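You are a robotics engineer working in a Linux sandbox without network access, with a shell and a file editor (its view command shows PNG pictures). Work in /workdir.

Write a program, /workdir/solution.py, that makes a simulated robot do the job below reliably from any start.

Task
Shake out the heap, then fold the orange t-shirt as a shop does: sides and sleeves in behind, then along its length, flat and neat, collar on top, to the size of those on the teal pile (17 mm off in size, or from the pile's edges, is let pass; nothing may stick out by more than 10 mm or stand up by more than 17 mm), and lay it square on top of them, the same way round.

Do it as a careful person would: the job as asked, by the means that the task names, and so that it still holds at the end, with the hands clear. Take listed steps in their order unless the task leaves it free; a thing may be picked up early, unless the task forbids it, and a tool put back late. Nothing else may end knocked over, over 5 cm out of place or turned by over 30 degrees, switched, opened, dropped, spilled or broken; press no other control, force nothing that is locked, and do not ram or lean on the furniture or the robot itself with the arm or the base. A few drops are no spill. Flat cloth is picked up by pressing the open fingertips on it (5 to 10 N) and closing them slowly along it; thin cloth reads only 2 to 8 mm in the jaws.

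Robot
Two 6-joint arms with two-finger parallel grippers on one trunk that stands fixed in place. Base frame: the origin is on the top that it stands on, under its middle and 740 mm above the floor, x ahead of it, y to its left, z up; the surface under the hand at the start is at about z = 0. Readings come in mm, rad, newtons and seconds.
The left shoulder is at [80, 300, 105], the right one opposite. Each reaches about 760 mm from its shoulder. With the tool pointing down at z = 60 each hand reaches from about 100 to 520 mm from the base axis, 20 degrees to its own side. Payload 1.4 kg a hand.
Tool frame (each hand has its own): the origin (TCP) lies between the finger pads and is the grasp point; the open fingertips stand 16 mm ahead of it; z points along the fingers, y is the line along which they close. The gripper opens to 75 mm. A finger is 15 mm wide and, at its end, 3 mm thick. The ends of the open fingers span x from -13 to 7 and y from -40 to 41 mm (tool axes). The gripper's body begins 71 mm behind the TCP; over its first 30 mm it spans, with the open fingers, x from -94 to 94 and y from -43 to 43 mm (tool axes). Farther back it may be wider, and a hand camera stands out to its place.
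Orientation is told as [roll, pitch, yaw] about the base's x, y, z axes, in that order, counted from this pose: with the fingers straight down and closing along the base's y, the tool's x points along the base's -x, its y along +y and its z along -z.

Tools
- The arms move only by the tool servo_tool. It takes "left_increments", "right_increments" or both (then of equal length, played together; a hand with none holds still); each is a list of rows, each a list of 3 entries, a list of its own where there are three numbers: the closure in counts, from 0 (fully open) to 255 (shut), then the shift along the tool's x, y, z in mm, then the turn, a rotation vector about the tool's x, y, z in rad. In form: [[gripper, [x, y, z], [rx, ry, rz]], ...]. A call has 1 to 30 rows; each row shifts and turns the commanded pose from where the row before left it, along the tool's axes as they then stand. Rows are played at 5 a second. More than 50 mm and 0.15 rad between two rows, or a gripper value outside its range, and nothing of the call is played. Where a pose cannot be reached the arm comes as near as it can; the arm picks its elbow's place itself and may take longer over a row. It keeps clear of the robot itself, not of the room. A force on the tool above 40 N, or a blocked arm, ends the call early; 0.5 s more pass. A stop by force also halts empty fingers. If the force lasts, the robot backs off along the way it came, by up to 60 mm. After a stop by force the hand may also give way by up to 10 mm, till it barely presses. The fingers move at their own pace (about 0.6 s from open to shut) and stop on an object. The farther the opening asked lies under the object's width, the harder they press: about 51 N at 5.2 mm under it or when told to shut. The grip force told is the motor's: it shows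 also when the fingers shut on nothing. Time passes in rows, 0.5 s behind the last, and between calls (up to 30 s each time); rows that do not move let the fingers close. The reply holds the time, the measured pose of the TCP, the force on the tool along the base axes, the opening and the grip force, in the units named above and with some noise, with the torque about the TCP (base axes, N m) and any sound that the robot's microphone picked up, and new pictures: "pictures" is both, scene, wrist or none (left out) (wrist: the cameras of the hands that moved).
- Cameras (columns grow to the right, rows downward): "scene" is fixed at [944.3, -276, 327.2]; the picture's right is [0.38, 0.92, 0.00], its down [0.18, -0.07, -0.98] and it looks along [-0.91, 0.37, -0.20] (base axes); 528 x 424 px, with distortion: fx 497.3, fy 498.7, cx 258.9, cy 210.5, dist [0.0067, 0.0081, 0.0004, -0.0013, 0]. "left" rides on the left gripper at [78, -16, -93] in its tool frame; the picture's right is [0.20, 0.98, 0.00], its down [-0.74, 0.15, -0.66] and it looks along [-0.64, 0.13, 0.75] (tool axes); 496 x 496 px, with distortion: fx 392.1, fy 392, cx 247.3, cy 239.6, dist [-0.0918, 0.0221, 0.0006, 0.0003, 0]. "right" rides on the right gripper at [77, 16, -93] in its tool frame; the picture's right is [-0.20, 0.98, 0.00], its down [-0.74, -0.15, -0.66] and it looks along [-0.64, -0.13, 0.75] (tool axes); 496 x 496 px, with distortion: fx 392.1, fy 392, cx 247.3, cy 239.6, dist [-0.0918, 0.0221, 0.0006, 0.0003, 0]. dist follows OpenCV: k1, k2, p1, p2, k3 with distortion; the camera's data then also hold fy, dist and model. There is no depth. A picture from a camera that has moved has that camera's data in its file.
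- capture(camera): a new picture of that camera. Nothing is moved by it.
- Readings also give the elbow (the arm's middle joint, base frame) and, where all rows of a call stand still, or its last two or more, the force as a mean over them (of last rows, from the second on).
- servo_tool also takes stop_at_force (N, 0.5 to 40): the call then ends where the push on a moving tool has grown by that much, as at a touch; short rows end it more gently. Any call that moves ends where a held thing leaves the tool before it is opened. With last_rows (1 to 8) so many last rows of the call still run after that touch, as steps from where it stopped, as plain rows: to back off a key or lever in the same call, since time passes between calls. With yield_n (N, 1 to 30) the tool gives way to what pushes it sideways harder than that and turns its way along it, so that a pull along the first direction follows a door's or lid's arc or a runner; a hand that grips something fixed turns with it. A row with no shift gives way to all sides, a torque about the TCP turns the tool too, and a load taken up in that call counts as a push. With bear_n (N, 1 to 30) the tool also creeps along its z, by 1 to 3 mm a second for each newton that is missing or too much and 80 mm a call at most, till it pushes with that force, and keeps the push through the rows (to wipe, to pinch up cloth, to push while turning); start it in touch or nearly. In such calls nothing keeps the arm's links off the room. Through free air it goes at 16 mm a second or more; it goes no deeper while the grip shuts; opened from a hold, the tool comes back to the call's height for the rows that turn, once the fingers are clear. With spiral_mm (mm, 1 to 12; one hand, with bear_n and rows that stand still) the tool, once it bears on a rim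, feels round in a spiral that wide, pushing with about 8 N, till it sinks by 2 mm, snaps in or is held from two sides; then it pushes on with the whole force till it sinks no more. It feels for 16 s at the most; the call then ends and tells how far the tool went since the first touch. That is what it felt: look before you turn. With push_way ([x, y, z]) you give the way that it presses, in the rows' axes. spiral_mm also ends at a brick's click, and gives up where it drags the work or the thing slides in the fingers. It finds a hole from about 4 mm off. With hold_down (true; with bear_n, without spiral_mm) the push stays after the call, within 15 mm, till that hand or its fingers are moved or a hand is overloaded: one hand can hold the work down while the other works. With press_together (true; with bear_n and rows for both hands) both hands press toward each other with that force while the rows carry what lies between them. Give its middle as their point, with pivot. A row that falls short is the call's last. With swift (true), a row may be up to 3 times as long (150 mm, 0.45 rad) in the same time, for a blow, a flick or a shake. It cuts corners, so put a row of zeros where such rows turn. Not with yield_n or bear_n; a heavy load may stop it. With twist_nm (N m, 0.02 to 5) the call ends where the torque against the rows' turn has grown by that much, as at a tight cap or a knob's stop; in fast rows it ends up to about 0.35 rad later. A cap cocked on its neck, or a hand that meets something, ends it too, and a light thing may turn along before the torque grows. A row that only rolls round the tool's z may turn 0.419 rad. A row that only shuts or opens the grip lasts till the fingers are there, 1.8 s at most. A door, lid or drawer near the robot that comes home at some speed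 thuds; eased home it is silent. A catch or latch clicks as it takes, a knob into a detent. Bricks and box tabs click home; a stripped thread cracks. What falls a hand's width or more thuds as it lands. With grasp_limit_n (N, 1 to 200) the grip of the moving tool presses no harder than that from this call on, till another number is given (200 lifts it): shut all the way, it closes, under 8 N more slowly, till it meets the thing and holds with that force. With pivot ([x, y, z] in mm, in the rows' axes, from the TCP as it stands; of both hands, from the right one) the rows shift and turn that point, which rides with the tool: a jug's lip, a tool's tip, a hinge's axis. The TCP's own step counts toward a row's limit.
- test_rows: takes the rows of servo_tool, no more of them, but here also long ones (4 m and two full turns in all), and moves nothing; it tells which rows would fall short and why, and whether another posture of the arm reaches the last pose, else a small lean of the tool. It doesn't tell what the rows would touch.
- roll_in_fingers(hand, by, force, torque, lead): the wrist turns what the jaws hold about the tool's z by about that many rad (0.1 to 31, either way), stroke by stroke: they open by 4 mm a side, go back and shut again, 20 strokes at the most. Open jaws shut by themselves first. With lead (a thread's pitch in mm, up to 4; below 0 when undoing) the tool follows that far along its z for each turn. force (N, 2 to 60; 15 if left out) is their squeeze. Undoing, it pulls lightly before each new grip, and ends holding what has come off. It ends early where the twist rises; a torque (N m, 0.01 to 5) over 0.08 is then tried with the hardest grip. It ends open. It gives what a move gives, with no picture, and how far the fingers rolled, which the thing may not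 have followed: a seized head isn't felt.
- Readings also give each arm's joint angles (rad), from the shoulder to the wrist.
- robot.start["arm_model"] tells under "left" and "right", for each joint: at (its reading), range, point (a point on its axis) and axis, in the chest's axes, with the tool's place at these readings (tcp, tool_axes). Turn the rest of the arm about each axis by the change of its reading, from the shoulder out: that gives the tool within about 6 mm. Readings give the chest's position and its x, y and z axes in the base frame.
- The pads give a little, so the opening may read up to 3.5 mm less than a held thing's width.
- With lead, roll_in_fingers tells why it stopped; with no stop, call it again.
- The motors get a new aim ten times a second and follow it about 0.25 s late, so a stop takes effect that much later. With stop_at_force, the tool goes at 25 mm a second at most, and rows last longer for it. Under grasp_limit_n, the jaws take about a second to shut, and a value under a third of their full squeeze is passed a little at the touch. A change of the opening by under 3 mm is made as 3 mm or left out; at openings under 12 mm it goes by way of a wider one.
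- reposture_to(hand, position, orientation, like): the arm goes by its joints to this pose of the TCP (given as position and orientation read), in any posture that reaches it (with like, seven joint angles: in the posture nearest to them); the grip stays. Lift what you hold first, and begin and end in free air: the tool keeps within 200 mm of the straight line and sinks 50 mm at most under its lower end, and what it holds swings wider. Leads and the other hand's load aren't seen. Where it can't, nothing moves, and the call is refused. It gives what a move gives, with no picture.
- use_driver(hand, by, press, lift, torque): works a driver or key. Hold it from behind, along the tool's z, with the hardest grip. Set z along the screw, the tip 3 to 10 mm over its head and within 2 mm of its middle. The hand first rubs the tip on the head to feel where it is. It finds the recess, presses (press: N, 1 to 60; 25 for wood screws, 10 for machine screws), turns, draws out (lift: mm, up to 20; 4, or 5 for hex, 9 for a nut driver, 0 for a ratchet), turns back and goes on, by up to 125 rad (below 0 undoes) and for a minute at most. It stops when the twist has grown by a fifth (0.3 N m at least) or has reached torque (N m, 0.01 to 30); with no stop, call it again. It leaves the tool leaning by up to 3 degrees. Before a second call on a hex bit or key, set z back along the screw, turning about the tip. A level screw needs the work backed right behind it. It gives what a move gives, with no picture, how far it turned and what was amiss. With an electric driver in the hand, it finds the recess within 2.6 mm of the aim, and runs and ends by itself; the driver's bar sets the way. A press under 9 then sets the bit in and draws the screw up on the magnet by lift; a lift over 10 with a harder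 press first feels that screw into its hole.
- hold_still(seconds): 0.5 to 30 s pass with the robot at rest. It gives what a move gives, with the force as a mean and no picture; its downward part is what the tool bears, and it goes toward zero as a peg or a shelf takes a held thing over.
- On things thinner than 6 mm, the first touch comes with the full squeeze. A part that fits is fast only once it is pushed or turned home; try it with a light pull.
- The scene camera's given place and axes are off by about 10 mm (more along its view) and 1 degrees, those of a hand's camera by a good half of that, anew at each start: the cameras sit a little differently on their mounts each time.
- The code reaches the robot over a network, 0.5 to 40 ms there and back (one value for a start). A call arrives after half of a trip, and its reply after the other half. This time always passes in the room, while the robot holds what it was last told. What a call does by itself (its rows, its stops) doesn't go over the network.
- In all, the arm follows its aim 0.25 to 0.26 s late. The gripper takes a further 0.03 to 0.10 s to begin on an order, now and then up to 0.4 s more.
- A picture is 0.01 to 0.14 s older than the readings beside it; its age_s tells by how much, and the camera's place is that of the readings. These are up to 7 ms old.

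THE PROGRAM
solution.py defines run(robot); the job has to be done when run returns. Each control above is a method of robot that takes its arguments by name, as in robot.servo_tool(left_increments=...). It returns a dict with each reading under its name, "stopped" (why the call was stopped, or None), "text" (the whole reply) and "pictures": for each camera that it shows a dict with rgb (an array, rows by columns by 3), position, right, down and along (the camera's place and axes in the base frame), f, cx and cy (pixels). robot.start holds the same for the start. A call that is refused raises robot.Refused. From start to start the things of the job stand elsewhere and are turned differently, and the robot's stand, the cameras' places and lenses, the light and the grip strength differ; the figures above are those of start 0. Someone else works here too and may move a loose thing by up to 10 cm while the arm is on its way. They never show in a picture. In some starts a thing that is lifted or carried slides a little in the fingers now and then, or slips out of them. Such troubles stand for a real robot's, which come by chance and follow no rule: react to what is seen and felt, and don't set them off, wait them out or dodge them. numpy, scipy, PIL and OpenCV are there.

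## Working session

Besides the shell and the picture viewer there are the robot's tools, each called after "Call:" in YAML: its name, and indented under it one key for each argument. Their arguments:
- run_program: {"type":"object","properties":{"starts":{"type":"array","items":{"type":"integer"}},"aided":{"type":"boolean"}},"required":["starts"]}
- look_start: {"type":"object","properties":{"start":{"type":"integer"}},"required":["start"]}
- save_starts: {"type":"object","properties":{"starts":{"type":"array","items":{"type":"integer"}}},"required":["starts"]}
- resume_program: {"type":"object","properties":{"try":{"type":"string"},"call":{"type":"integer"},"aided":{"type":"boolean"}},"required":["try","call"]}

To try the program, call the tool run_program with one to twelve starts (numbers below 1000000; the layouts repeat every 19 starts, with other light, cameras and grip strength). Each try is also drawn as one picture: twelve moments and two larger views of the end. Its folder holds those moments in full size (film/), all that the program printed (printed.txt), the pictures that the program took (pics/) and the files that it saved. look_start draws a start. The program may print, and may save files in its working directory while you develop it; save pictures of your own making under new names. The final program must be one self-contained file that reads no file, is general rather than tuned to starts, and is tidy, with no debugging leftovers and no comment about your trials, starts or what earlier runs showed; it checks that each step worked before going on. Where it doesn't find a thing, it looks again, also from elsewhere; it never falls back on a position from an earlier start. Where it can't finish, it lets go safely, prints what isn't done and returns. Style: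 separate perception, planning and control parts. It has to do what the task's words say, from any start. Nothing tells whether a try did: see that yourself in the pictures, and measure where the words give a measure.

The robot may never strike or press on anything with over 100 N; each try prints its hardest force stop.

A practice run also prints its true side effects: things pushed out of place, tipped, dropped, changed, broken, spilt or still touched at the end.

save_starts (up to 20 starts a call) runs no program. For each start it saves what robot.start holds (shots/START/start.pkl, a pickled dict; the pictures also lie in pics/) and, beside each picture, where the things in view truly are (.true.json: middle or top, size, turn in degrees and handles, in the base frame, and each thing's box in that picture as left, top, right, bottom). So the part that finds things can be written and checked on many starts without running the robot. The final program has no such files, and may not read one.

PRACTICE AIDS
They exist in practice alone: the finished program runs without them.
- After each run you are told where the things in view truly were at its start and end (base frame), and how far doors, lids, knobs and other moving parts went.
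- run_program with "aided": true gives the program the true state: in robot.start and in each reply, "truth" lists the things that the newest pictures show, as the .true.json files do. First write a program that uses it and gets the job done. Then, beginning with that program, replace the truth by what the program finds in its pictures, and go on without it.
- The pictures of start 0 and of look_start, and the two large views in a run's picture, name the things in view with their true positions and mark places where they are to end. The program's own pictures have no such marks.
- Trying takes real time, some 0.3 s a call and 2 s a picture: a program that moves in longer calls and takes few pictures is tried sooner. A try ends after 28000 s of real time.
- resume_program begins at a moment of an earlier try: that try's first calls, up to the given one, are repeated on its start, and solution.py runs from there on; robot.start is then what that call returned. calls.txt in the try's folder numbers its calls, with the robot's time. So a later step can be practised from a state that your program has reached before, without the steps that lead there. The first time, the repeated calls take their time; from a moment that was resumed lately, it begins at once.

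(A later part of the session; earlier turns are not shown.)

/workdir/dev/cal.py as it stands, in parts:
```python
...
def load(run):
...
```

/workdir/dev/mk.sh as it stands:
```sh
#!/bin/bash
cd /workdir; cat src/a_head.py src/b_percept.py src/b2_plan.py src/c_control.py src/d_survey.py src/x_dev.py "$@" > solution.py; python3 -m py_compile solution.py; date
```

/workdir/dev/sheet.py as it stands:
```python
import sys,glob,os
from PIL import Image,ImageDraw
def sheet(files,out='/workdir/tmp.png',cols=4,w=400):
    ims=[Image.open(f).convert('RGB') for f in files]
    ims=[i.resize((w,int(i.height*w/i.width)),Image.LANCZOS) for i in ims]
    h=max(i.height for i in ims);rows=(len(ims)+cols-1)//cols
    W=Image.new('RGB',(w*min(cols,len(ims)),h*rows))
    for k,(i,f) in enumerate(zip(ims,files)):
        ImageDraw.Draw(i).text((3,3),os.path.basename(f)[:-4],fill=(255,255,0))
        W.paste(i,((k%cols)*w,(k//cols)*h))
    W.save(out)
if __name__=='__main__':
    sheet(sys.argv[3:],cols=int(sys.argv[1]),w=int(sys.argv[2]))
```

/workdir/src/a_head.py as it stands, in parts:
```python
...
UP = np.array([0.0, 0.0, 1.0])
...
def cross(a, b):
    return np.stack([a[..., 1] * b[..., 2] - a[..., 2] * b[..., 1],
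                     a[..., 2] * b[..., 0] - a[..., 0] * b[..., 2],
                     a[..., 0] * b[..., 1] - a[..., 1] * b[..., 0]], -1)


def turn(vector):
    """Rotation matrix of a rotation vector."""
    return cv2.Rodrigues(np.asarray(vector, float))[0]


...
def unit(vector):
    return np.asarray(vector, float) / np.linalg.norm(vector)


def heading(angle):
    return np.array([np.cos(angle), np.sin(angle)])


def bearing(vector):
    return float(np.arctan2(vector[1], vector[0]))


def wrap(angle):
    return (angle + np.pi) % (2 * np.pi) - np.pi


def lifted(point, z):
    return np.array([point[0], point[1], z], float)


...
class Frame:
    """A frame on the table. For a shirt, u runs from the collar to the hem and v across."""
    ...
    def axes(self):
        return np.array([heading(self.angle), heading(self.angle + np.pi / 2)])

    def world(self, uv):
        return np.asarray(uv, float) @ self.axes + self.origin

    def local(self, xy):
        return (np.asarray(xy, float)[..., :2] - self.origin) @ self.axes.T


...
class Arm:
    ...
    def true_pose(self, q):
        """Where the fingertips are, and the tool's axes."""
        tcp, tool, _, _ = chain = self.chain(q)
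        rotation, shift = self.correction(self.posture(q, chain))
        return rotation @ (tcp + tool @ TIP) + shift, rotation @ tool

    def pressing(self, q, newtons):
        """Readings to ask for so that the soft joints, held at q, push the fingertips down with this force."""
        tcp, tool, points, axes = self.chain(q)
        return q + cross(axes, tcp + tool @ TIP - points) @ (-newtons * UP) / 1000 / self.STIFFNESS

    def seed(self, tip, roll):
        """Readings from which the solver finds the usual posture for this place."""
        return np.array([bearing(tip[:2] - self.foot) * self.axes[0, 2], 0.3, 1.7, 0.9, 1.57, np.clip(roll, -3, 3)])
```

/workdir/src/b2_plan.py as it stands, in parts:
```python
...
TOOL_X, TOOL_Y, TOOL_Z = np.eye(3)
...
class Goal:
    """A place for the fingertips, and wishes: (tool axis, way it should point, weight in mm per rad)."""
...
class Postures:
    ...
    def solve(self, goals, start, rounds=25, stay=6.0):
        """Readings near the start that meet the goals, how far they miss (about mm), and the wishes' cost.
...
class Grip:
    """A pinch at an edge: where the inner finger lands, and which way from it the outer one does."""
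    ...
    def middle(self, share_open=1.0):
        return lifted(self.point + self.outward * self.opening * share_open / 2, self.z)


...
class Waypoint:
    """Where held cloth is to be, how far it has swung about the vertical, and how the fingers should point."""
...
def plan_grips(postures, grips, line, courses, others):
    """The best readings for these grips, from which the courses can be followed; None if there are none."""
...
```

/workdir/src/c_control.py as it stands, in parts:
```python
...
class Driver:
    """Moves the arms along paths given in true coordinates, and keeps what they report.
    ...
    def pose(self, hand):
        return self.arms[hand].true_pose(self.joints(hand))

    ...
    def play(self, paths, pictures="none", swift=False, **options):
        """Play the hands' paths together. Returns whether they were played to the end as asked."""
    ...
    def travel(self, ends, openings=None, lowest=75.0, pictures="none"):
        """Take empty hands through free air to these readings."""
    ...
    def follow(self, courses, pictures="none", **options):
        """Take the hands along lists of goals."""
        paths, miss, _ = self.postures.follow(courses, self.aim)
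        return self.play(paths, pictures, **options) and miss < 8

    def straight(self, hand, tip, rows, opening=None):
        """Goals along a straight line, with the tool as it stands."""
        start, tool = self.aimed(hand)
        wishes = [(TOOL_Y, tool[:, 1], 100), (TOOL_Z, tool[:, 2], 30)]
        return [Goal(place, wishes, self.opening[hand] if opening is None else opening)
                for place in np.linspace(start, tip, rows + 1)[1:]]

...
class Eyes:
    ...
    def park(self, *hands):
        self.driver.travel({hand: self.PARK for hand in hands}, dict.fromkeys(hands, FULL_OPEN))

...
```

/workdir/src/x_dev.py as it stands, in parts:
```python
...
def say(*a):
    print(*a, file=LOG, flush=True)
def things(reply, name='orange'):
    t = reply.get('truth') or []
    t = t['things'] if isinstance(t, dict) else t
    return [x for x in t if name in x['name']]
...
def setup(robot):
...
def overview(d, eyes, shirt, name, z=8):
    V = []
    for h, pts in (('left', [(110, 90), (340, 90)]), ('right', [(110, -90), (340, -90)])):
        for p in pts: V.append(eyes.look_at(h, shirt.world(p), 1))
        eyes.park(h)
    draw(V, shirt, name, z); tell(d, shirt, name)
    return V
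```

Call:
resume_program:
  try: "013_start2"
  call: 50
  aided: true

```text
start 2: the program ran to its end; ended at 166 s after 36 calls; force stops 0; side effects: none; picture: runs/014_start2/film.png
truly, at the start (base frame, mm): orange t-shirt middle [288.0, -26.0, 2.0], its own corners (two of the hem, then the upper outer ends) [[514.0, 147.0, 2.0], [524.0, -186.0, 2.0], [181.0, -282.0, 3.0], [166.0, 223.0, 3.0]], the middle of its top edge [85.0, -32.0, 2.0], 100% lying open; folded teal t-shirt middle [337.0, 416.0, 31.0], turned 76.0 degrees; folded teal t-shirt middle [328.0, 416.0, 10.0], turned 73.0 degrees
truly, at the end (base frame, mm): orange t-shirt middle [300.0, 303.0, 34.0], its own corners (two of the hem, then the upper outer ends) [[251.0, 255.0, 22.0], [367.0, 465.0, 43.0], [258.0, 243.0, 13.0], [236.0, 239.0, 27.0]], the middle of its top edge [194.0, 197.0, 2.0], 25% lying open; folded teal t-shirt middle [338.0, 416.0, 31.0], turned 76.0 degrees; folded teal t-shirt middle [328.0, 417.0, 10.0], turned 73.0 degrees
```

Call:
resume_program:
  try: "013_start13"
  call: 50
  aided: true

```text
start 13: the program ran to its end; ended at 170 s after 36 calls; force stops 0; side effects: none; picture: runs/015_start13/film.png
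truly, at the start (base frame, mm): orange t-shirt middle [304.0, -64.0, 2.0], its own corners (two of the hem, then the upper outer ends) [[549.0, 81.0, 2.0], [520.0, -251.0, 2.0], [167.0, -306.0, 3.0], [212.0, 197.0, 3.0]], the middle of its top edge [102.0, -46.0, 2.0], 100% lying open; folded teal t-shirt middle [292.0, 377.0, 31.0], turned 78.0 degrees; folded teal t-shirt middle [282.0, 378.0, 10.0], turned 75.0 degrees
truly, at the end (base frame, mm): orange t-shirt middle [296.0, 317.0, 52.0], its own corners (two of the hem, then the upper outer ends) [[244.0, 279.0, 2.0], [202.0, 417.0, 61.0], [276.0, 268.0, 23.0], [298.0, 229.0, 15.0]], the middle of its top edge [336.0, 175.0, 2.0], 26% lying open; folded teal t-shirt middle [292.0, 377.0, 31.0], turned 78.0 degrees; folded teal t-shirt middle [282.0, 378.0, 10.0], turned 75.0 degrees
```

```bash
cd /workdir; for r in 014_start2 015_start13; do grep -v '^  \[' runs/$r/log.txt | cut -c1-170; done; ls runs/014_start2/pics/*scene.png; python3 dev/sheet.py 6 320 runs/014_start2/{packet,end}.png $(ls runs/014_start2/pics/*scene.png | tail -11 | head -10) runs/015_start13/{packet,end}.png $(ls runs/015_start13/pics/*scene.png | tail -11| head -10)
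```

```text
strip own [[438, 48, 7], [431, -85, 27], [96, 14, 35], [83, -40, 15]] neck [13. -3.] top 38.0 open 0.52 {}
strip [ 2.3 -6.5] 0.006237914124732055 434.2384762074853 180.0
[{'name': 'orange t-shirt', 'centre': [295.0, -31.0, 8.0], 'corners': [[517.0, -104.0, 27.0], [521.0, 66.0, 15.0], [95.0, 46.0, 3.0], [110.0, -126.0, 7.0]], 'top_z': 38.0
plan cost 10.561675015019926
   landed right out -1.7 side -3.3 tipz 1.3 level 0.009
   shift {'right': array([13.7,  1.8])} miss 0.03108514659747857 True [2.7]
hem pinched own [[441, 45, 8], [438, -91, 24], [102, 19, 35], [88, -34, 14]] neck [19.  4.] top 38.0 open 0.51 {}
hem top own [[247, 33, 159], [289, -23, 69], [102, 19, 35], [88, -34, 14]] neck [19.  4.] top 169.0 open 0.32 {}
hem over own [[105, 0, 20], [139, -19, 47], [92, 13, 17], [87, -35, 10]] neck [19.  4.] top 73.0 open 0.26 {}
packet own [[107, -1, 22], [141, -22, 44], [94, 13, 20], [88, -36, 10]] neck [19.  4.] top 71.0 open 0.26 {}
packet [ 93.2 -38.3] 0.022304270684691617 218.79009393489733 182.0
plan cost 8.32707461596656
   landed left out -1.5 side 1.2 tipz 11.8 level -0.003
   shift {'left': array([  1.7, -12.1])} miss 0.00886288953650914 True [8.2]
side pinched own [[100, -1, 20], [126, -36, 27], [87, 12, 20], [84, -37, 7]] neck [12.  3.] top 71.0 open 0.26 {}
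carry0 own [[83, -468, 22], [107, -450, 57], [67, -458, 20], [74, -507, 11]] neck [  -4. -486.] top 89.0 open 0.26 {}
carry1 own [[81, -467, 23], [78, -354, 86], [67, -457, 21], [73, -506, 11]] neck [  -4. -486.] top 120.0 open 0.24 {}
carry2 own [[88, -397, 23], [108, -211, 86], [73, -388, 21], [86, -435, 13]] neck [  14. -436.] top 120.0 open 0.26 {}
carry3 own [[98, -271, 24], [131, -70, 85], [90, -267, 20], [105, -308, 16]] neck [  41. -323.] top 120.0 open 0.26 {}
carry4 own [[83, -204, 25], [131, 23, 70], [87, -210, 14], [75, -224, 29]] neck [  44. -273.] top 111.0 open 0.24 {}
carry5 own [[70, -171, 26], [132, 54, 45], [79, -185, 15], [58, -189, 30]] neck [  30. -247.] top 83.0 open 0.24 {}
end own [[70, -177, 22], [132, 55, 43], [80, -187, 13], [59, -196, 27]] neck [  29. -247.] top 86.0 open 0.25 {}
strip own [[434, 22, 15], [410, -9, 21], [102, 2, 38], [84, -29, 14]] neck [15. -7.] top 45.0 open 0.51 {}
strip [ 3.3 -7.4] 0.024143546199855273 433.40768588740787 186.0
[{'name': 'orange t-shirt', 'centre': [313.0, -67.0, 8.0], 'corners': [[549.0, 4.0, 5.0], [128.0, 36.0, 5.0], [119.0, -141.0, 11.0], [516.0, -136.0, 17.0]], 'top_z': 45.0
plan cost 45.24866482305097
   landed left out -2.2 side 1.0 tipz 4.0 level -0.003
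   landed right out -0.7 side -4.4 tipz 4.3 level 0.006
   shift {'left': array([12.2, -1.4]), 'right': array([ 9.2, -0. ])} miss 0.18330283650401644 True [7.4, 4.2]
hem pinched own [[429, 25, 11], [408, -32, 34], [106, 9, 37], [87, -21, 14]] neck [19.  4.] top 45.0 open 0.49 {}
hem top own [[250, 15, 146], [226, -32, 172], [105, 9, 37], [87, -21, 14]] neck [19.  4.] top 174.0 open 0.32 {}
hem over own [[77, 15, 44], [56, -33, 54], [99, 10, 23], [86, -22, 12]] neck [19.  4.] top 55.0 open 0.26 {}
packet own [[58, 12, 41], [10, -27, 4], [99, 11, 25], [87, -22, 12]] neck [19.  4.] top 55.0 open 0.26 {}
packet [110.6 -44.9] -0.1113005002649586 211.2991488687031 186.0
plan cost 26.135360862199796
   landed left out -1.0 side -2.3 tipz 6.7 level 0.008
   shift {'left': array([ -0.5, -10.2])} miss 0.005287429120087892 True [8.0]
side pinched own [[41, -2, 35], [5, -43, 4], [92, 0, 24], [78, -22, 10]] neck [12. -8.] top 54.0 open 0.26 {}
carry0 own [[37, -452, 19], [87, -503, 114], [106, -430, 24], [100, -457, 9]] neck [  36. -448.] top 195.0 open 0.2 {}
carry1 own [[76, -398, 7], [51, -386, 187], [135, -351, 22], [156, -385, 20]] neck [ 128. -413.] top 264.0 open 0.13 {}
carry2 own [[86, -265, 7], [55, -253, 175], [143, -216, 24], [164, -244, 18]] neck [ 172. -279.] top 272.0 open 0.13 {}
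carry3 own [[76, -144, 14], [68, -122, 160], [122, -121, 28], [154, -163, 18]] neck [ 190. -204.] top 278.0 open 0.14 {}
carry4 own [[87, -106, 2], [69, -50, 127], [121, -109, 24], [150, -144, 14]] neck [ 198. -190.] top 223.0 open 0.18 {}
carry5 own [[88, -107, 2], [51, -18, 75], [122, -110, 24], [151, -144, 15]] neck [ 200. -188.] top 105.0 open 0.24 {}
end own [[88, -106, 2], [18, 20, 61], [122, -110, 23], [151, -144, 15]] neck [ 200. -188.] top 109.0 open 0.26 {}
runs/014_start2/pics/075_scene.png
runs/014_start2/pics/081_scene.png
runs/014_start2/pics/082_scene.png
runs/014_start2/pics/084_scene.png
runs/014_start2/pics/093_scene.png
runs/014_start2/pics/098_scene.png
runs/014_start2/pics/099_scene.png
runs/014_start2/pics/100_scene.png
runs/014_start2/pics/101_scene.png
runs/014_start2/pics/102_scene.png
runs/014_start2/pics/103_scene.png
runs/014_start2/pics/105_scene.png
```

View /workdir/tmp.png

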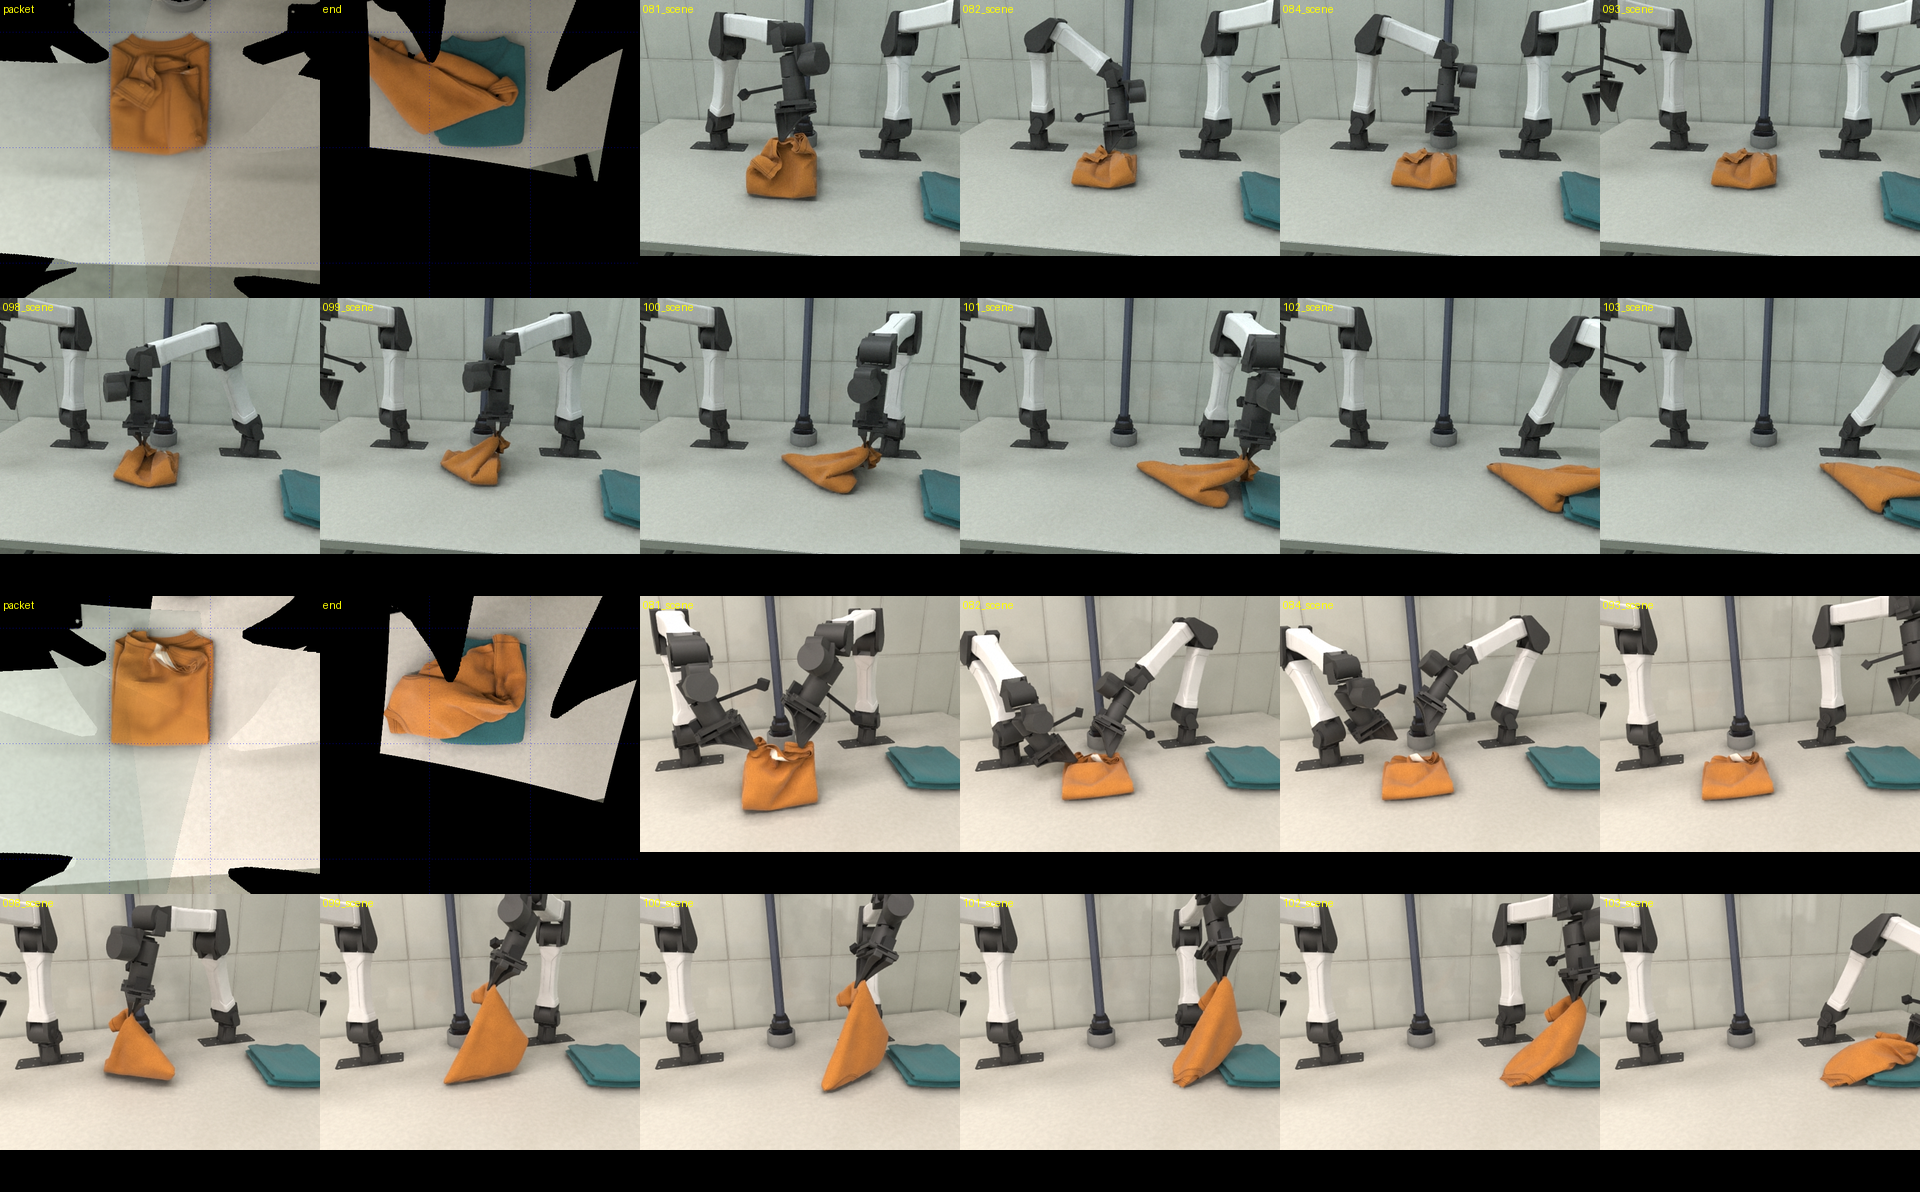

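```bash
cd /workdir; grep -B1 -E "^(m1|packet) own" runs/013_start13/log.txt runs/015_start13/log.txt | cut -c1-120; python3 - <<'EOF'
import pickle
s=pickle.load(open('/workdir/shots/2/start.pkl','rb')); print(s['arm_model']['left']['range'])
EOF
cat > dev/prim3.py <<'EOF'
def stand(d, h, p, across, z, opening):
    g = Grip(np.array(p) - across * opening / 4, across, opening, z)
    cost, q = plan_grips(d.postures, {h: g}, across, {h: [Waypoint(g.middle(.5))]}, d.aim)
    tool = d.arms[h].true_pose(q[h])[1]
    return q, [(TOOL_Y, unit(tool[:, 1] * [1, 1, 0]), 200), (TOOL_Z, tool[:, 2], 30)]
def pat(d, h, points, across, force=8., opening=40., z=6, high=50):
    q, wishes = stand(d, h, points[0], across, z, opening)
    a, _, _ = d.postures.solve({h: Goal(lifted(points[0], high + 20), wishes)}, {**d.aim, **q})
    d.travel({h: a[h]}, {h: opening})
    for p in points:
        paths, _, _ = d.postures.follow({h: [Goal(lifted(p, k), wishes, opening) for k in (high, z + 15, z)]}, d.aim)
        P = paths[h]
        d.play({h: P + [(d.arms[h].pressing(P[-1][0], force), opening)] * 2})
        d.play({h: P[::-1][1:]})
def slide(d, h, a, b, across, force=4., opening=70., z=8, swing=0., n=10):
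    q, wishes = stand(d, h, a, across, z, opening)
    top, _, _ = d.postures.solve({h: Goal(lifted(a, z + 70), wishes)}, {**d.aim, **q})
    d.travel({h: top[h]}, {h: opening})
    d.follow({h: [Goal(lifted(a, z + k), wishes, opening) for k in (45, 20)]})
    G = [Goal(lifted(a + t * (b - a), z), [(TOOL_Y, turn(UP * swing * t) @ wishes[0][1], 200), wishes[1]], opening) for t in np.r_[0, 0, np.linspace(0, 1, n + 1), 1]]
    paths, _, _ = d.postures.follow({h: G}, d.aim)
    d.play({h: [(d.arms[h].pressing(x, force), w) for x, w in paths[h]]}, 'both')
    d.follow({h: d.straight(h, d.pose(h)[0] + 70 * UP, 3)}, 'both')
def status(d, f, tag):
    x = things(d.robot.capture(camera='scene'))[0]
    say(tag, 'top', x['top_z'], 'mean', x['centre'][2], 'centre', f.local(x['centre']).round(), 'neck', f.local(x['neck']).round(), 'own', np.c_[f.local(np.array(x['own_corners'])), np.array(x['own_corners'])[:, 2]].round().astype(int).tolist())
EOF
sed -n '1,/^def run/p' dev/e11.py | head -n -1 >> dev/prim3.py
cat > dev/e12.py <<'EOF'
def run(robot):
    d, eyes, shirt = setup(robot)
    status(d, shirt, 'start')
    if robot.start['clock'] < 80:
        pat(d, 'left', [shirt.world([u, 84]) for u in (410, 340, 270, 200, 130, 60)], shirt.axes[0], opening=35); eyes.park('left'); status(d, shirt, 'loop')
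        pat(d, 'left', [shirt.world(p) for p in ((150, 10), (110, -15))], unit([.84, .54]) @ shirt.axes, opening=25); eyes.park('left'); status(d, shirt, 'cuff')
        d.robot.hold_still(seconds=5); status(d, shirt, 'later')
        overview(d, eyes, shirt, 'end')
    else:
        f = Frame(shirt.world([3, -7]), shirt.angle)
        pat(d, 'left', [f.world([195, v]) for v in (65, 0, -65)], f.axes[1], opening=35, z=10, high=65); eyes.park('left'); status(d, f, 'fold')
        pat(d, 'left', [f.world([u, v]) for v in (75, 0, -75) for u in (130, 60)], f.axes[1], opening=35, z=10, high=65); eyes.park('left'); status(d, f, 'all')
        slide(d, 'left', f.world([150, 0]), f.world([250, 0]), f.axes[1]); eyes.park('left'); status(d, f, 'slid')
        slide(d, 'left', f.world([210, 0]), f.world([210, 0]), f.axes[1], swing=.5); eyes.park('left'); status(d, f, 'turned')
        overview(d, eyes, f, 'end', 15)
EOF
dev/mk.sh dev/prim2.py dev/prim3.py dev/e12.py
```

```text
runs/013_start13/log.txt-  [25] travel<park        t=46.4 real=156 r aim[ 276.6 -409.5  198.4] off[1.  1.3 1.2] z[ 20 -1
runs/013_start13/log.txt:m1 own [[432, 28, 16], [448, -150, 2], [100, -243, 2], [82, -27, 16]] neck [15.  9.] top 26.0 o
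--
runs/015_start13/log.txt-  [22] travel<park        t=145.5 real=295 r aim[ 276.6 -409.5  198.4] off[ 0.  -0.4 -2.3] z[ 2
runs/015_start13/log.txt:packet own [[58, 12, 41], [10, -27, 4], [99, 11, 25], [87, -22, 12]] neck [19.  4.] top 55.0 op
[[-2.58309, 3.01942], [-1.53589, 2.05949], [0.0, 0.0], [0.03491, 3.05433], [-1.53589, 1.53589], [0.03491, 3.10669], [-2.05949, 2.05949]]
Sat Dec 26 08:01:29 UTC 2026
```

Call:
resume_program:
  try: "013_start13"
  call: 25
  aided: true

```text
start 13: the program ran to its end; ended at 98 s after 31 calls; force stops 0; side effects: none; picture: runs/016_start13/film.png
truly, at the start (base frame, mm): orange t-shirt middle [304.0, -64.0, 2.0], its own corners (two of the hem, then the upper outer ends) [[549.0, 81.0, 2.0], [520.0, -251.0, 2.0], [167.0, -306.0, 3.0], [212.0, 197.0, 3.0]], the middle of its top edge [102.0, -46.0, 2.0], 100% lying open; folded teal t-shirt middle [292.0, 377.0, 31.0], turned 78.0 degrees; folded teal t-shirt middle [282.0, 378.0, 10.0], turned 75.0 degrees
truly, at the end (base frame, mm): orange t-shirt middle [311.0, -87.0, 4.0], its own corners (two of the hem, then the upper outer ends) [[536.0, -52.0, 16.0], [533.0, -237.0, 2.0], [178.0, -297.0, 2.0], [182.0, -81.0, 14.0]], the middle of its top edge [117.0, -37.0, 2.0], 78% lying open; folded teal t-shirt middle [292.0, 377.0, 31.0], turned 78.0 degrees; folded teal t-shirt middle [282.0, 378.0, 10.0], turned 75.0 degrees
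```

Call:
resume_program:
  try: "015_start13"
  call: 72
  aided: true

```text
start 13: the program ran to its end; ended at 214 s after 43 calls; force stops 0; side effects: none; picture: runs/017_start13/film.png
truly, at the start (base frame, mm): orange t-shirt middle [304.0, -64.0, 2.0], its own corners (two of the hem, then the upper outer ends) [[549.0, 81.0, 2.0], [520.0, -251.0, 2.0], [167.0, -306.0, 3.0], [212.0, 197.0, 3.0]], the middle of its top edge [102.0, -46.0, 2.0], 100% lying open; folded teal t-shirt middle [292.0, 377.0, 31.0], turned 78.0 degrees; folded teal t-shirt middle [282.0, 378.0, 10.0], turned 75.0 degrees
truly, at the end (base frame, mm): orange t-shirt middle [310.0, -65.0, 11.0], its own corners (two of the hem, then the upper outer ends) [[233.0, -87.0, 19.0], [215.0, -136.0, 4.0], [280.0, -68.0, 21.0], [287.0, -106.0, 10.0]], the middle of its top edge [211.0, -104.0, 2.0], 26% lying open; folded teal t-shirt middle [292.0, 377.0, 31.0], turned 78.0 degrees; folded teal t-shirt middle [282.0, 378.0, 10.0], turned 75.0 degrees
```

```bash
cd /workdir; for r in 016_start13 017_start13; do grep -v '^  \[' runs/$r/log.txt | cut -c1-200; done; grep 'pat<' runs/016_start13/log.txt | head -8 | cut -c1-160; python3 - <<'EOF'
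import cv2,glob,numpy as np
rows=[]
for r in ('016','017'):
    fs=sorted(glob.glob(f'/workdir/runs/{r}_start13/pics/*scene.png'))
    print(fs)
EOF
```

```text
start top 26.0 mean 5.0 centre [213. -22.] neck [15.  9.] own [[432, 28, 16], [448, -150, 2], [100, -243, 2], [82, -27, 16]]
loop top 26.0 mean 4.0 centre [213. -22.] neck [15.  9.] own [[434, 35, 18], [448, -150, 2], [100, -243, 2], [83, -26, 17]]
cuff top 26.0 mean 4.0 centre [213. -22.] neck [15. 10.] own [[434, 34, 16], [448, -151, 2], [100, -243, 2], [84, -28, 14]]
later top 26.0 mean 4.0 centre [213. -22.] neck [15. 10.] own [[434, 34, 16], [448, -151, 2], [100, -243, 2], [84, -28, 14]]
end own [[434, 34, 16], [448, -151, 2], [100, -243, 2], [84, -28, 14]] neck [15. 10.] top 26.0 open 0.78 {}
start top 55.0 mean 14.0 centre [129.  -2.] neck [22. -3.] own [[61, 6, 41], [14, -34, 4], [102, 6, 25], [91, -27, 12]]
fold top 55.0 mean 13.0 centre [127.   6.] neck [20.  5.] own [[55, 13, 39], [13, -28, 5], [100, 13, 25], [88, -21, 12]]
all top 46.0 mean 11.0 centre [126.   6.] neck [20.  5.] own [[46, 12, 19], [12, -27, 4], [98, 13, 19], [89, -24, 11]]
slid top 46.0 mean 11.0 centre [212.   8.] neck [106.   5.] own [[132, 14, 19], [99, -26, 4], [183, 15, 19], [176, -22, 11]]
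turned top 46.0 mean 11.0 centre [207.   7.] neck [112. -41.] own [[132, -22, 19], [119, -73, 4], [177, 1, 21], [188, -36, 10]]
end own [[132, -22, 19], [119, -73, 4], [177, 1, 21], [188, -36, 10]] neck [112. -41.] top 46.0 open 0.26 {}
  [3] pat<run            t=50.4 real=104 l aim[504.4  17.2 -33.4] off[ 9.3 -9.2 33.2] z[ -3 -17 -98] F[0.6 0.3 6.9] w=34.9 
  [4] pat<run            t=51.8 real=109 l aim[516.8   0.1  50. ] off[-1.5  0.9 -7.2] z[ -2 -32 -95] F[ 4.1 -1.7 -0.2] w=34.9 
  [5] pat<run            t=53.5 real=114 l aim[433.   26.4 -28.8] off[ 12.9 -12.8  29.4] z[ -2 -24 -97] F[1.2 0.6 8.5] w=34.9 
  [6] pat<run            t=54.6 real=118 l aim[447.2   6.7  50. ] off[ -0.9   3.5 -10.2] z[ -4 -25 -97] F[-0.7  0.5 -0.8] w=34.9 
  [7] pat<run            t=56.4 real=122 l aim[363.6  35.3 -27.1] off[ 12.8 -15.9  30. ] z[ -4 -40 -91] F[0.2 1.6 8.2] w=34.9 
  [8] pat<run            t=57.5 real=126 l aim[377.6  13.3  50. ] off[-2.1  2.5 -6.8] z[ -6 -42 -91] F[ 0.  -1.  -0.8] w=34.9 
  [9] pat<run            t=59.4 real=131 l aim[296.1  42.  -26.5] off[ 13.6 -17.9  31.1] z[ -8 -56 -83] F[0.9 0.7 9.4] w=34.9 
  [10] pat<run            t=60.5 real=135 l aim[307.9  20.   50.1] off[-0.7  3.1 -4.6] z[ -9 -56 -82] F[ 0.1  1.  -1.3] w=34.9 
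['/workdir/runs/016_start13/pics/034_scene.png', '/workdir/runs/016_start13/pics/053_scene.png', '/workdir/runs/016_start13/pics/061_scene.png', '/workdir/runs/016_start13/pics/064_scene.png']
['/workdir/runs/017_start13/pics/097_scene.png', '/workdir/runs/017_start13/pics/107_scene.png', '/workdir/runs/017_start13/pics/124_scene.png', '/workdir/runs/017_start13/pics/127_scene.png', '/workdir/runs/017_start13/pics/128_scene.png', '/workdir/runs/017_start13/pics/130_scene.png', '/workdir/runs/017_start13/pics/133_scene.png', '/workdir/runs/017_start13/pics/134_scene.png', '/workdir/runs/017_start13/pics/136_scene.png']
```

```bash
cd /workdir; cat > dev/crop.py <<'EOF'
import sys, cv2, numpy as np
# crop.py COLS SCALE files: crops round the orange
cols, S, fs = int(sys.argv[1]), float(sys.argv[2]), sys.argv[3:]
T = []
for f in fs:
    im = cv2.imread(f); b, g, r = im.astype(float).transpose(2, 0, 1)
    m = ((r - b) / (r + g + b + 15) > .26) & (r > 55); m = cv2.morphologyEx(m.astype(np.uint8), cv2.MORPH_OPEN, np.ones((3, 3)))
    y, x = np.nonzero(m); cy, cx = ((y.min() + y.max()) // 2, (x.min() + x.max()) // 2) if len(y) else (212, 264)
    W = 1880 // cols; H = int(W * .62)
    c = cv2.resize(cv2.getRectSubPix(im, (int(W / S), int(H / S)), (float(cx), float(cy))), (W, H), interpolation=cv2.INTER_CUBIC)
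    cv2.putText(c, f.split('/')[1][-7:] + ' ' + f.split('/')[-1][:-4], (3, 14), 0, .5, (0, 255, 255)); T.append(c)
T += [T[0] * 0] * (-len(T) % cols)
cv2.imwrite('tmp.png', np.vstack([np.hstack(T[i:i + cols]) for i in range(0, len(T), cols)]))
EOF
python3 dev/crop.py 3 2.6 runs/016_start13/pics/{034,053,061}_scene.png runs/017_start13/pics/{097,124,136}_scene.png
```

```text
(no output)
```

View /workdir/tmp.png

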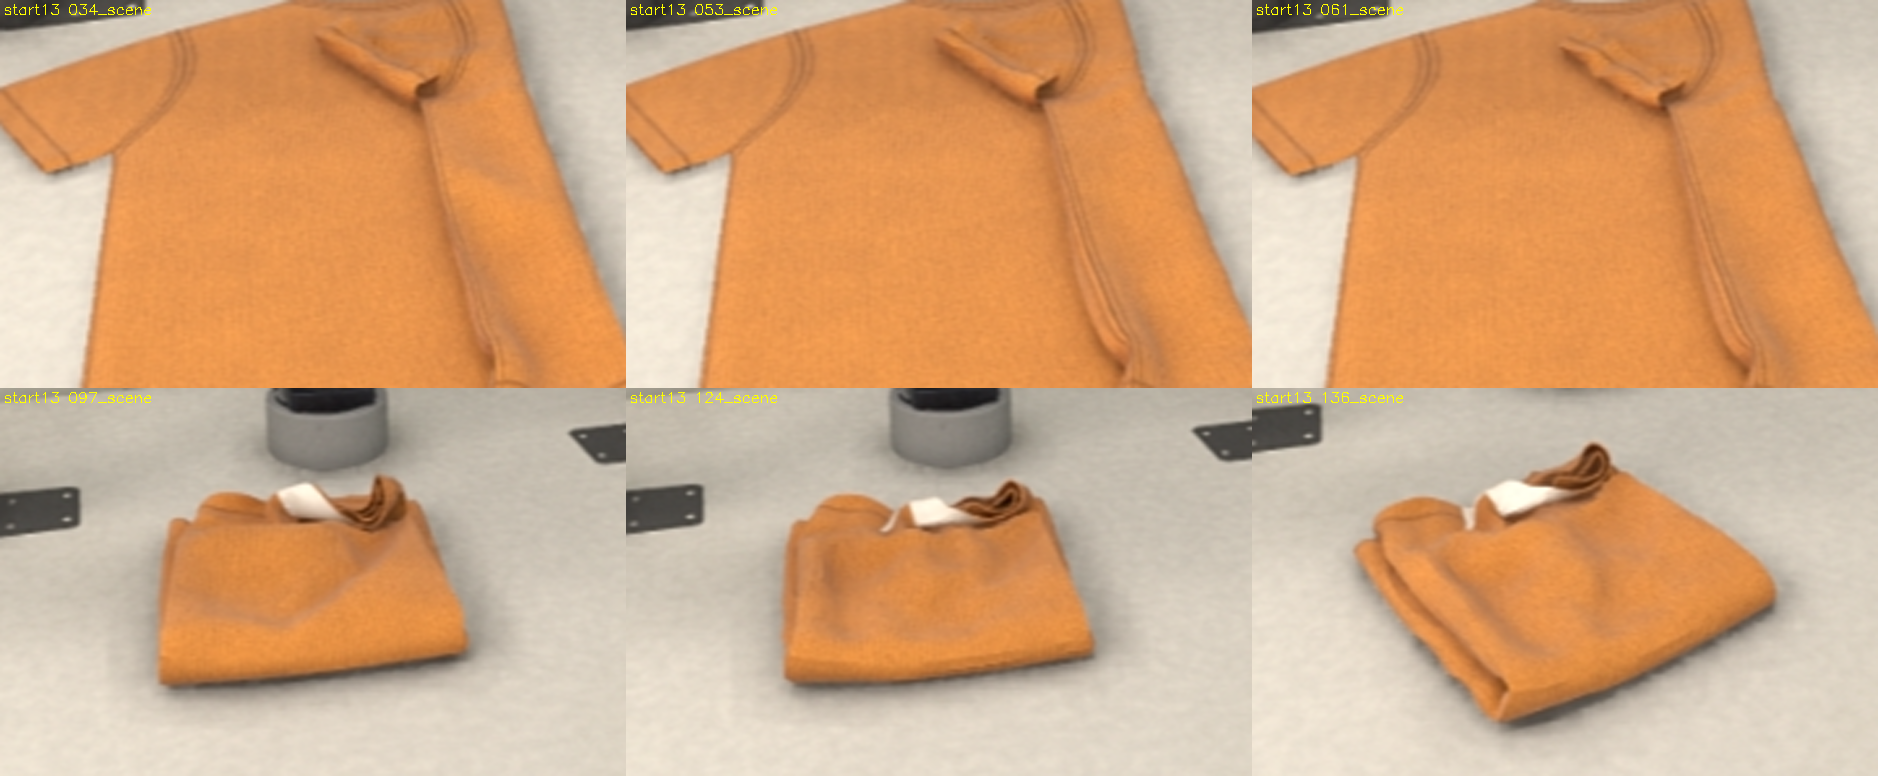

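```bash
cd /workdir; cat dev/load.py; cat > dev/p2.py <<'EOF'
import pickle, json, glob, os, sys
os.chdir('/workdir')
exec(''.join(open('src/'+f).read() for f in ('a_head.py','b_percept.py','b2_plan.py','c_control.py')))
np.set_printoptions(precision=2, suppress=True, linewidth=200)
class R: start = pickle.load(open('shots/2/start.pkl','rb'))
d = Driver(R); P = d.postures; arm = d.arms['left']
for rel in (0, -45, 45):
  for z in (225, 245, 265, 285):
    out = []
    for r in (110, 140, 170, 200, 230, 260):
        best = None
        for sign in (1, -1):
          for lean in (-.7, 0, .7):
            tip = lifted(arm.foot + r * heading(.3), z); ax = lifted(heading(.3 + np.radians(rel)), 0); line = cross(UP, ax)
            pz = -UP * np.cos(lean) + line * np.sin(lean)
            q0 = arm.seed(tip, wrap(bearing(sign * ax) - np.pi / 2 - .3) * arm.axes[5, 2])
            if abs(q0[5]) > 2.5: continue
            tool = np.c_[cross(sign * ax, pz), sign * ax, pz]
            g = Goal(tip, [(tool.T @ line, line, 40), (TOOL_Z, pz, 10)])
            q, miss, cost = P.solve({'left': g}, {'left': q0}, stay=1., rounds=40)
            t = arm.true_pose(q['left'])[1]
            if best is None or miss * 10 + cost < best[0]: best = (miss * 10 + cost, miss, lean, sign, t[:, 2] @ ax, np.degrees(np.arccos(np.clip(t @ (tool.T @ line) @ line, -1, 1))))
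        out.append('m%.0f l%+.1f s%+d p%+.2f e%.0f' % best[1:])
    print(rel, z, ' | '.join(out))
EOF
python3 dev/p2.py
```

```text
import sys,pickle,os
src=''.join(open('/workdir/src/'+f).read() for f in('a_head.py','b_percept.py','b2_plan.py','c_control.py','d_survey.py'))
exec(src)
np.set_printoptions(precision=1, suppress=True, linewidth=200)
def load_survey(run):
    s,V,e,sh,f=pickle.load(open(run+'/survey.pkl','rb'))
    arms={h:Arm(s['arm_model'][h],np.array(s['chest position'])) for h in HANDS}
    for h in HANDS: arms[h].errors=e[h]
    views=[]
    for rgb,lab,lens,dist,given,post,h in V:
        v=View.__new__(View);v.rgb,v.labels,v.lens,v.distortion,v.given,v.posture,v.arm=rgb,lab,lens,dist,given,post,arms[h];views.append(v)
    return s,arms,views,Frame(*sh)
0 225 m64 l+0.0 s+1 p+0.44 e86 | m29 l+0.0 s-1 p+0.47 e78 | m4 l+0.0 s-1 p+0.49 e37 | m0 l+0.0 s-1 p+0.43 e0 | m0 l+0.0 s-1 p+0.37 e0 | m0 l+0.0 s-1 p+0.33 e0
0 245 m72 l+0.0 s+1 p+0.51 e84 | m36 l+0.0 s-1 p+0.53 e81 | m7 l+0.0 s-1 p+0.54 e49 | m0 l+0.0 s-1 p+0.50 e1 | m0 l+0.0 s-1 p+0.44 e0 | m0 l+0.0 s-1 p+0.40 e0
0 265 m77 l+0.0 s+1 p+0.58 e85 | m41 l+0.0 s+1 p+0.59 e84 | m8 l-0.7 s+1 p+0.59 e67 | m0 l+0.0 s-1 p+0.57 e3 | m0 l+0.0 s-1 p+0.50 e0 | m0 l+0.0 s-1 p+0.46 e0
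0 285 m80 l-0.7 s+1 p+0.64 e87 | m44 l+0.0 s+1 p+0.65 e82 | m11 l-0.7 s+1 p+0.65 e70 | m1 l+0.0 s-1 p+0.62 e8 | m0 l+0.0 s-1 p+0.56 e0 | m0 l+0.0 s-1 p+0.52 e0
-45 225 m64 l+0.7 s-1 p+0.31 e44 | m28 l+0.7 s-1 p+0.32 e41 | m1 l+0.7 s-1 p+0.23 e17 | m0 l+0.7 s-1 p+0.07 e0 | m0 l+0.7 s-1 p+0.01 e0 | m0 l+0.7 s+1 p+0.00 e0
-45 245 m72 l-0.7 s-1 p+0.36 e75 | m35 l+0.7 s-1 p+0.37 e41 | m3 l+0.7 s-1 p+0.34 e24 | m0 l+0.7 s-1 p+0.13 e0 | m0 l+0.7 s-1 p+0.08 e0 | m0 l+0.7 s-1 p+0.01 e0
-45 265 m77 l+0.7 s-1 p+0.40 e42 | m41 l+0.7 s-1 p+0.41 e42 | m6 l+0.7 s-1 p+0.39 e29 | m0 l+0.7 s-1 p+0.19 e0 | m0 l+0.7 s-1 p+0.12 e0 | m0 l+0.7 s+1 p+0.11 e0
-45 285 m80 l+0.0 s-1 p+0.45 e55 | m44 l+0.7 s-1 p+0.45 e42 | m9 l+0.7 s-1 p+0.44 e32 | m0 l+0.7 s-1 p+0.24 e0 | m0 l+0.7 s-1 p+0.18 e0 | m0 l+0.7 s-1 p+0.13 e0
45 225 m64 l-0.7 s+1 p+0.31 e44 | m28 l-0.7 s+1 p+0.32 e41 | m1 l-0.7 s+1 p+0.23 e17 | m0 l-0.7 s+1 p+0.07 e0 | m0 l-0.7 s+1 p+0.01 e0 | m0 l-0.7 s-1 p+0.00 e0
45 245 m72 l+0.7 s+1 p+0.36 e75 | m35 l-0.7 s+1 p+0.37 e41 | m3 l-0.7 s+1 p+0.34 e24 | m0 l-0.7 s+1 p+0.13 e0 | m0 l-0.7 s+1 p+0.08 e0 | m0 l-0.7 s+1 p+0.01 e0
45 265 m77 l-0.7 s+1 p+0.40 e42 | m41 l-0.7 s+1 p+0.41 e42 | m6 l-0.7 s+1 p+0.39 e29 | m0 l-0.7 s+1 p+0.19 e0 | m0 l-0.7 s+1 p+0.12 e0 | m0 l-0.7 s-1 p+0.11 e0
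45 285 m80 l+0.0 s+1 p+0.45 e55 | m44 l-0.7 s+1 p+0.45 e42 | m9 l-0.7 s+1 p+0.44 e32 | m0 l-0.7 s+1 p+0.24 e0 | m0 l-0.7 s+1 p+0.18 e0 | m0 l-0.7 s+1 p+0.13 e0
```

```bash
cd /workdir; for s in 2 24 13; do grep -v '^  \[' runs/013_start$s/log.txt | grep -A15 "^m1a near" | cut -c1-150; echo; done; grep -v '^  \[' runs/013_start12/log.txt | grep -A16 "^m2a near" | cut -c1-150;  python3 dev/sheet.py 4 450 runs/013_start{2,24,13}/m1b_before.png runs/013_start12/m2b_before.png
```

```text
m1a near [ 0. -2.] 0.0 0.91
   landed left out 0.6 side -1.1 tipz 1.1 level -0.0
   shift {'left': array([-3.2,  8.3])} miss 0.01606622316016508 True [3.1]
m1a pinched own [[434, 144, 1], [444, -153, 2], [100, -249, 2], [91, 254, 2]] neck [6. 1.] top 15.0 open 1.0 {}
m1a top own [[433, 116, 32], [444, -153, 1], [99, -248, 2], [101, 253, 3]] neck [7. 3.] top 50.0 open 1.0 {}
m1a over own [[438, 85, 16], [444, -155, 1], [99, -248, 2], [118, 247, 3]] neck [8. 4.] top 32.0 open 0.96 {}
m1a left own [[441, 86, 21], [444, -155, 1], [99, -248, 2], [117, 247, 2]] neck [8. 4.] top 26.0 open 0.96 {}
m1b part [ 24. -10.] -0.08 0.86
m1b plan cost 9.117313955368916
m1b near [0. 1.] -0.04 0.93
   landed left out -0.1 side -1.1 tipz 5.6 level -0.002
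   shift {'left': array([5.5, 6.9])} miss 0.038256231427939796 True [3.1]
m1b pinched own [[441, 88, 20], [444, -156, 1], [95, -243, 2], [110, 231, 7]] neck [17. 13.] top 28.0 open 0.94 {}
m1b top own [[439, 164, 7], [444, -156, 1], [95, -243, 2], [85, 104, 66]] neck [16. 12.] top 75.0 open 0.9 {}
m1b over own [[435, 57, 7], [443, -156, 2], [95, -243, 2], [75, -22, 19]] neck [13. 10.] top 29.0 open 0.77 {}
m1b left own [[435, 57, 7], [444, -156, 1], [95, -243, 2], [82, -35, 21]] neck [13. 10.] top 30.0 open 0.77 {}

m1a near [0. 0.] 0.0 0.99
   landed left out 0.3 side -0.1 tipz -1.0 level 0.002
   shift {'left': array([-2. ,  8.4])} miss 0.015385972901450542 True [3.2]
m1a pinched own [[436, 137, 1], [443, -156, 2], [99, -251, 2], [89, 253, 2]] neck [ 4. -1.] top 14.0 open 1.0 {}
m1a top own [[434, 109, 37], [443, -156, 2], [98, -251, 2], [96, 252, 3]] neck [ 5. -0.] top 50.0 open 1.0 {}
m1a over own [[437, 79, 22], [443, -156, 2], [98, -251, 2], [111, 247, 3]] neck [8. 2.] top 34.0 open 0.97 {}
m1a left own [[439, 91, 15], [443, -156, 2], [98, -251, 2], [111, 247, 2]] neck [8. 2.] top 29.0 open 0.98 {}
m1b part [20. -6.] -0.04 0.74
m1b plan cost 11.405439558377514
m1b near [-1. -0.] -0.04 0.93
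   landed left out -0.8 side -1.9 tipz 4.5 level 0.001
   shift {'left': array([ 9.4, -5.5])} miss 0.0011481224880008612 True [2.9]
m1b pinched own [[437, 152, 2], [442, -157, 2], [95, -247, 2], [121, 243, 1]] neck [10.  7.] top 19.0 open 1.0 {}
m1b top own [[439, 123, 21], [442, -157, 2], [96, -248, 2], [112, 107, 40]] neck [10.  5.] top 72.0 open 0.88 {}
m1b over own [[436, 27, 7], [442, -157, 2], [96, -248, 2], [103, -24, 7]] neck [9. 3.] top 30.0 open 0.72 {}
m1b left own [[437, 27, 8], [442, -157, 2], [96, -248, 2], [101, -31, 16]] neck [9. 3.] top 39.0 open 0.73 {}

m1a near [-4.  0.] 0.0 0.85
   landed left out 1.2 side 3.8 tipz 0.9 level -0.001
   shift {'left': array([-0.9,  8.6])} miss 0.0037641773993025694 True [3.0]
m1a pinched own [[432, 150, 2], [448, -147, 2], [106, -248, 2], [90, 255, 2]] neck [ 7. -0.] top 18.0 open 1.0 {}
m1a top own [[433, 120, 39], [448, -148, 2], [105, -247, 2], [104, 253, 3]] neck [10.  3.] top 56.0 open 0.98 {}
m1a over own [[437, 90, 18], [448, -150, 2], [104, -247, 2], [121, 247, 2]] neck [11.  4.] top 33.0 open 0.95 {}
m1a left own [[442, 79, 17], [448, -150, 2], [104, -247, 2], [121, 247, 2]] neck [11.  4.] top 29.0 open 0.95 {}
m1b part [ 30. -10.] -0.12 0.94
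m1b plan cost 11.233733198060747
m1b near [-1.  0.] 0.0 0.71
   landed left out -0.6 side 0.0 tipz 3.4 level -0.004
   shift {'left': array([6.7, 5.8])} miss 0.0021246056939567964 True [2.9]
m1b pinched own [[442, 80, 16], [448, -150, 2], [100, -243, 2], [140, 234, 9]] neck [18. 11.] top 29.0 open 0.93 {}
m1b top own [[437, 75, 18], [448, -150, 2], [100, -243, 2], [97, 116, 82]] neck [17. 11.] top 86.0 open 0.83 {}
m1b over own [[432, 27, 16], [448, -150, 2], [100, -243, 2], [80, -20, 25]] neck [15.  9.] top 31.0 open 0.77 {}
m1b left own [[432, 28, 16], [448, -150, 2], [100, -243, 2], [82, -27, 16]] neck [15.  9.] top 26.0 open 0.77 {}

m2a near [3. 1.] 0.0 0.97
   landed right out 1.0 side -2.0 tipz -1.5 level -0.011
   shift {'right': array([-3.6, -9.6])} miss 0.01268019964280162 True [4.4]
m2a pinched own [[438, 75, 9], [427, -141, 5], [81, -240, 2], [103, -35, 21]] neck [ 4. 16.] top 29.0 open 0.79 {}
m2a top own [[441, 86, 9], [439, -104, 40], [113, -241, 2], [111, -41, 21]] neck [11.  5.] top 61.0 open 0.75 {}
m2a over own [[442, 93, 9], [443, -80, 19], [130, -238, 2], [116, -43, 20]] neck [15.  0.] top 33.0 open 0.72 {}
m2a left own [[444, 97, 9], [451, -122, 2], [137, -239, 2], [120, -44, 21]] neck [17. -3.] top 29.0 open 0.75 {}
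m2b part [46. 20.] 0.16 0.93
m2b plan cost 9.367918908788702
m2b near [1. 2.] 0.04 0.94
   landed right out -2.1 side -8.3 tipz 5.6 level 0.001
   shift {'right': array([ 7.7, -9.4])} miss 0.006000734860076522 True [4.9]
m2b pinched own [[444, 97, 9], [450, -123, 2], [127, -225, 5], [125, -48, 20]] neck [ 23. -12.] top 28.0 open 0.74 {}
m2b top own [[444, 97, 9], [441, -145, 4], [84, -112, 58], [124, -48, 20]] neck [ 22. -10.] top 68.0 open 0.67 {}
m2b over own [[444, 96, 9], [391, -131, 5], [62, 12, 13], [118, -39, 15]] neck [21. -8.] top 32.0 open 0.57 {}
m2b left own [[444, 96, 9], [391, -131, 5], [60, 13, 18], [119, -37, 16]] neck [22.  1.] top 34.0 open 0.56 {}
m2 own [[444, 96, 9], [391, -131, 5], [60, 14, 18], [119, -37, 16]] neck [22.  1.] top 34.0 open 0.56 {}
```

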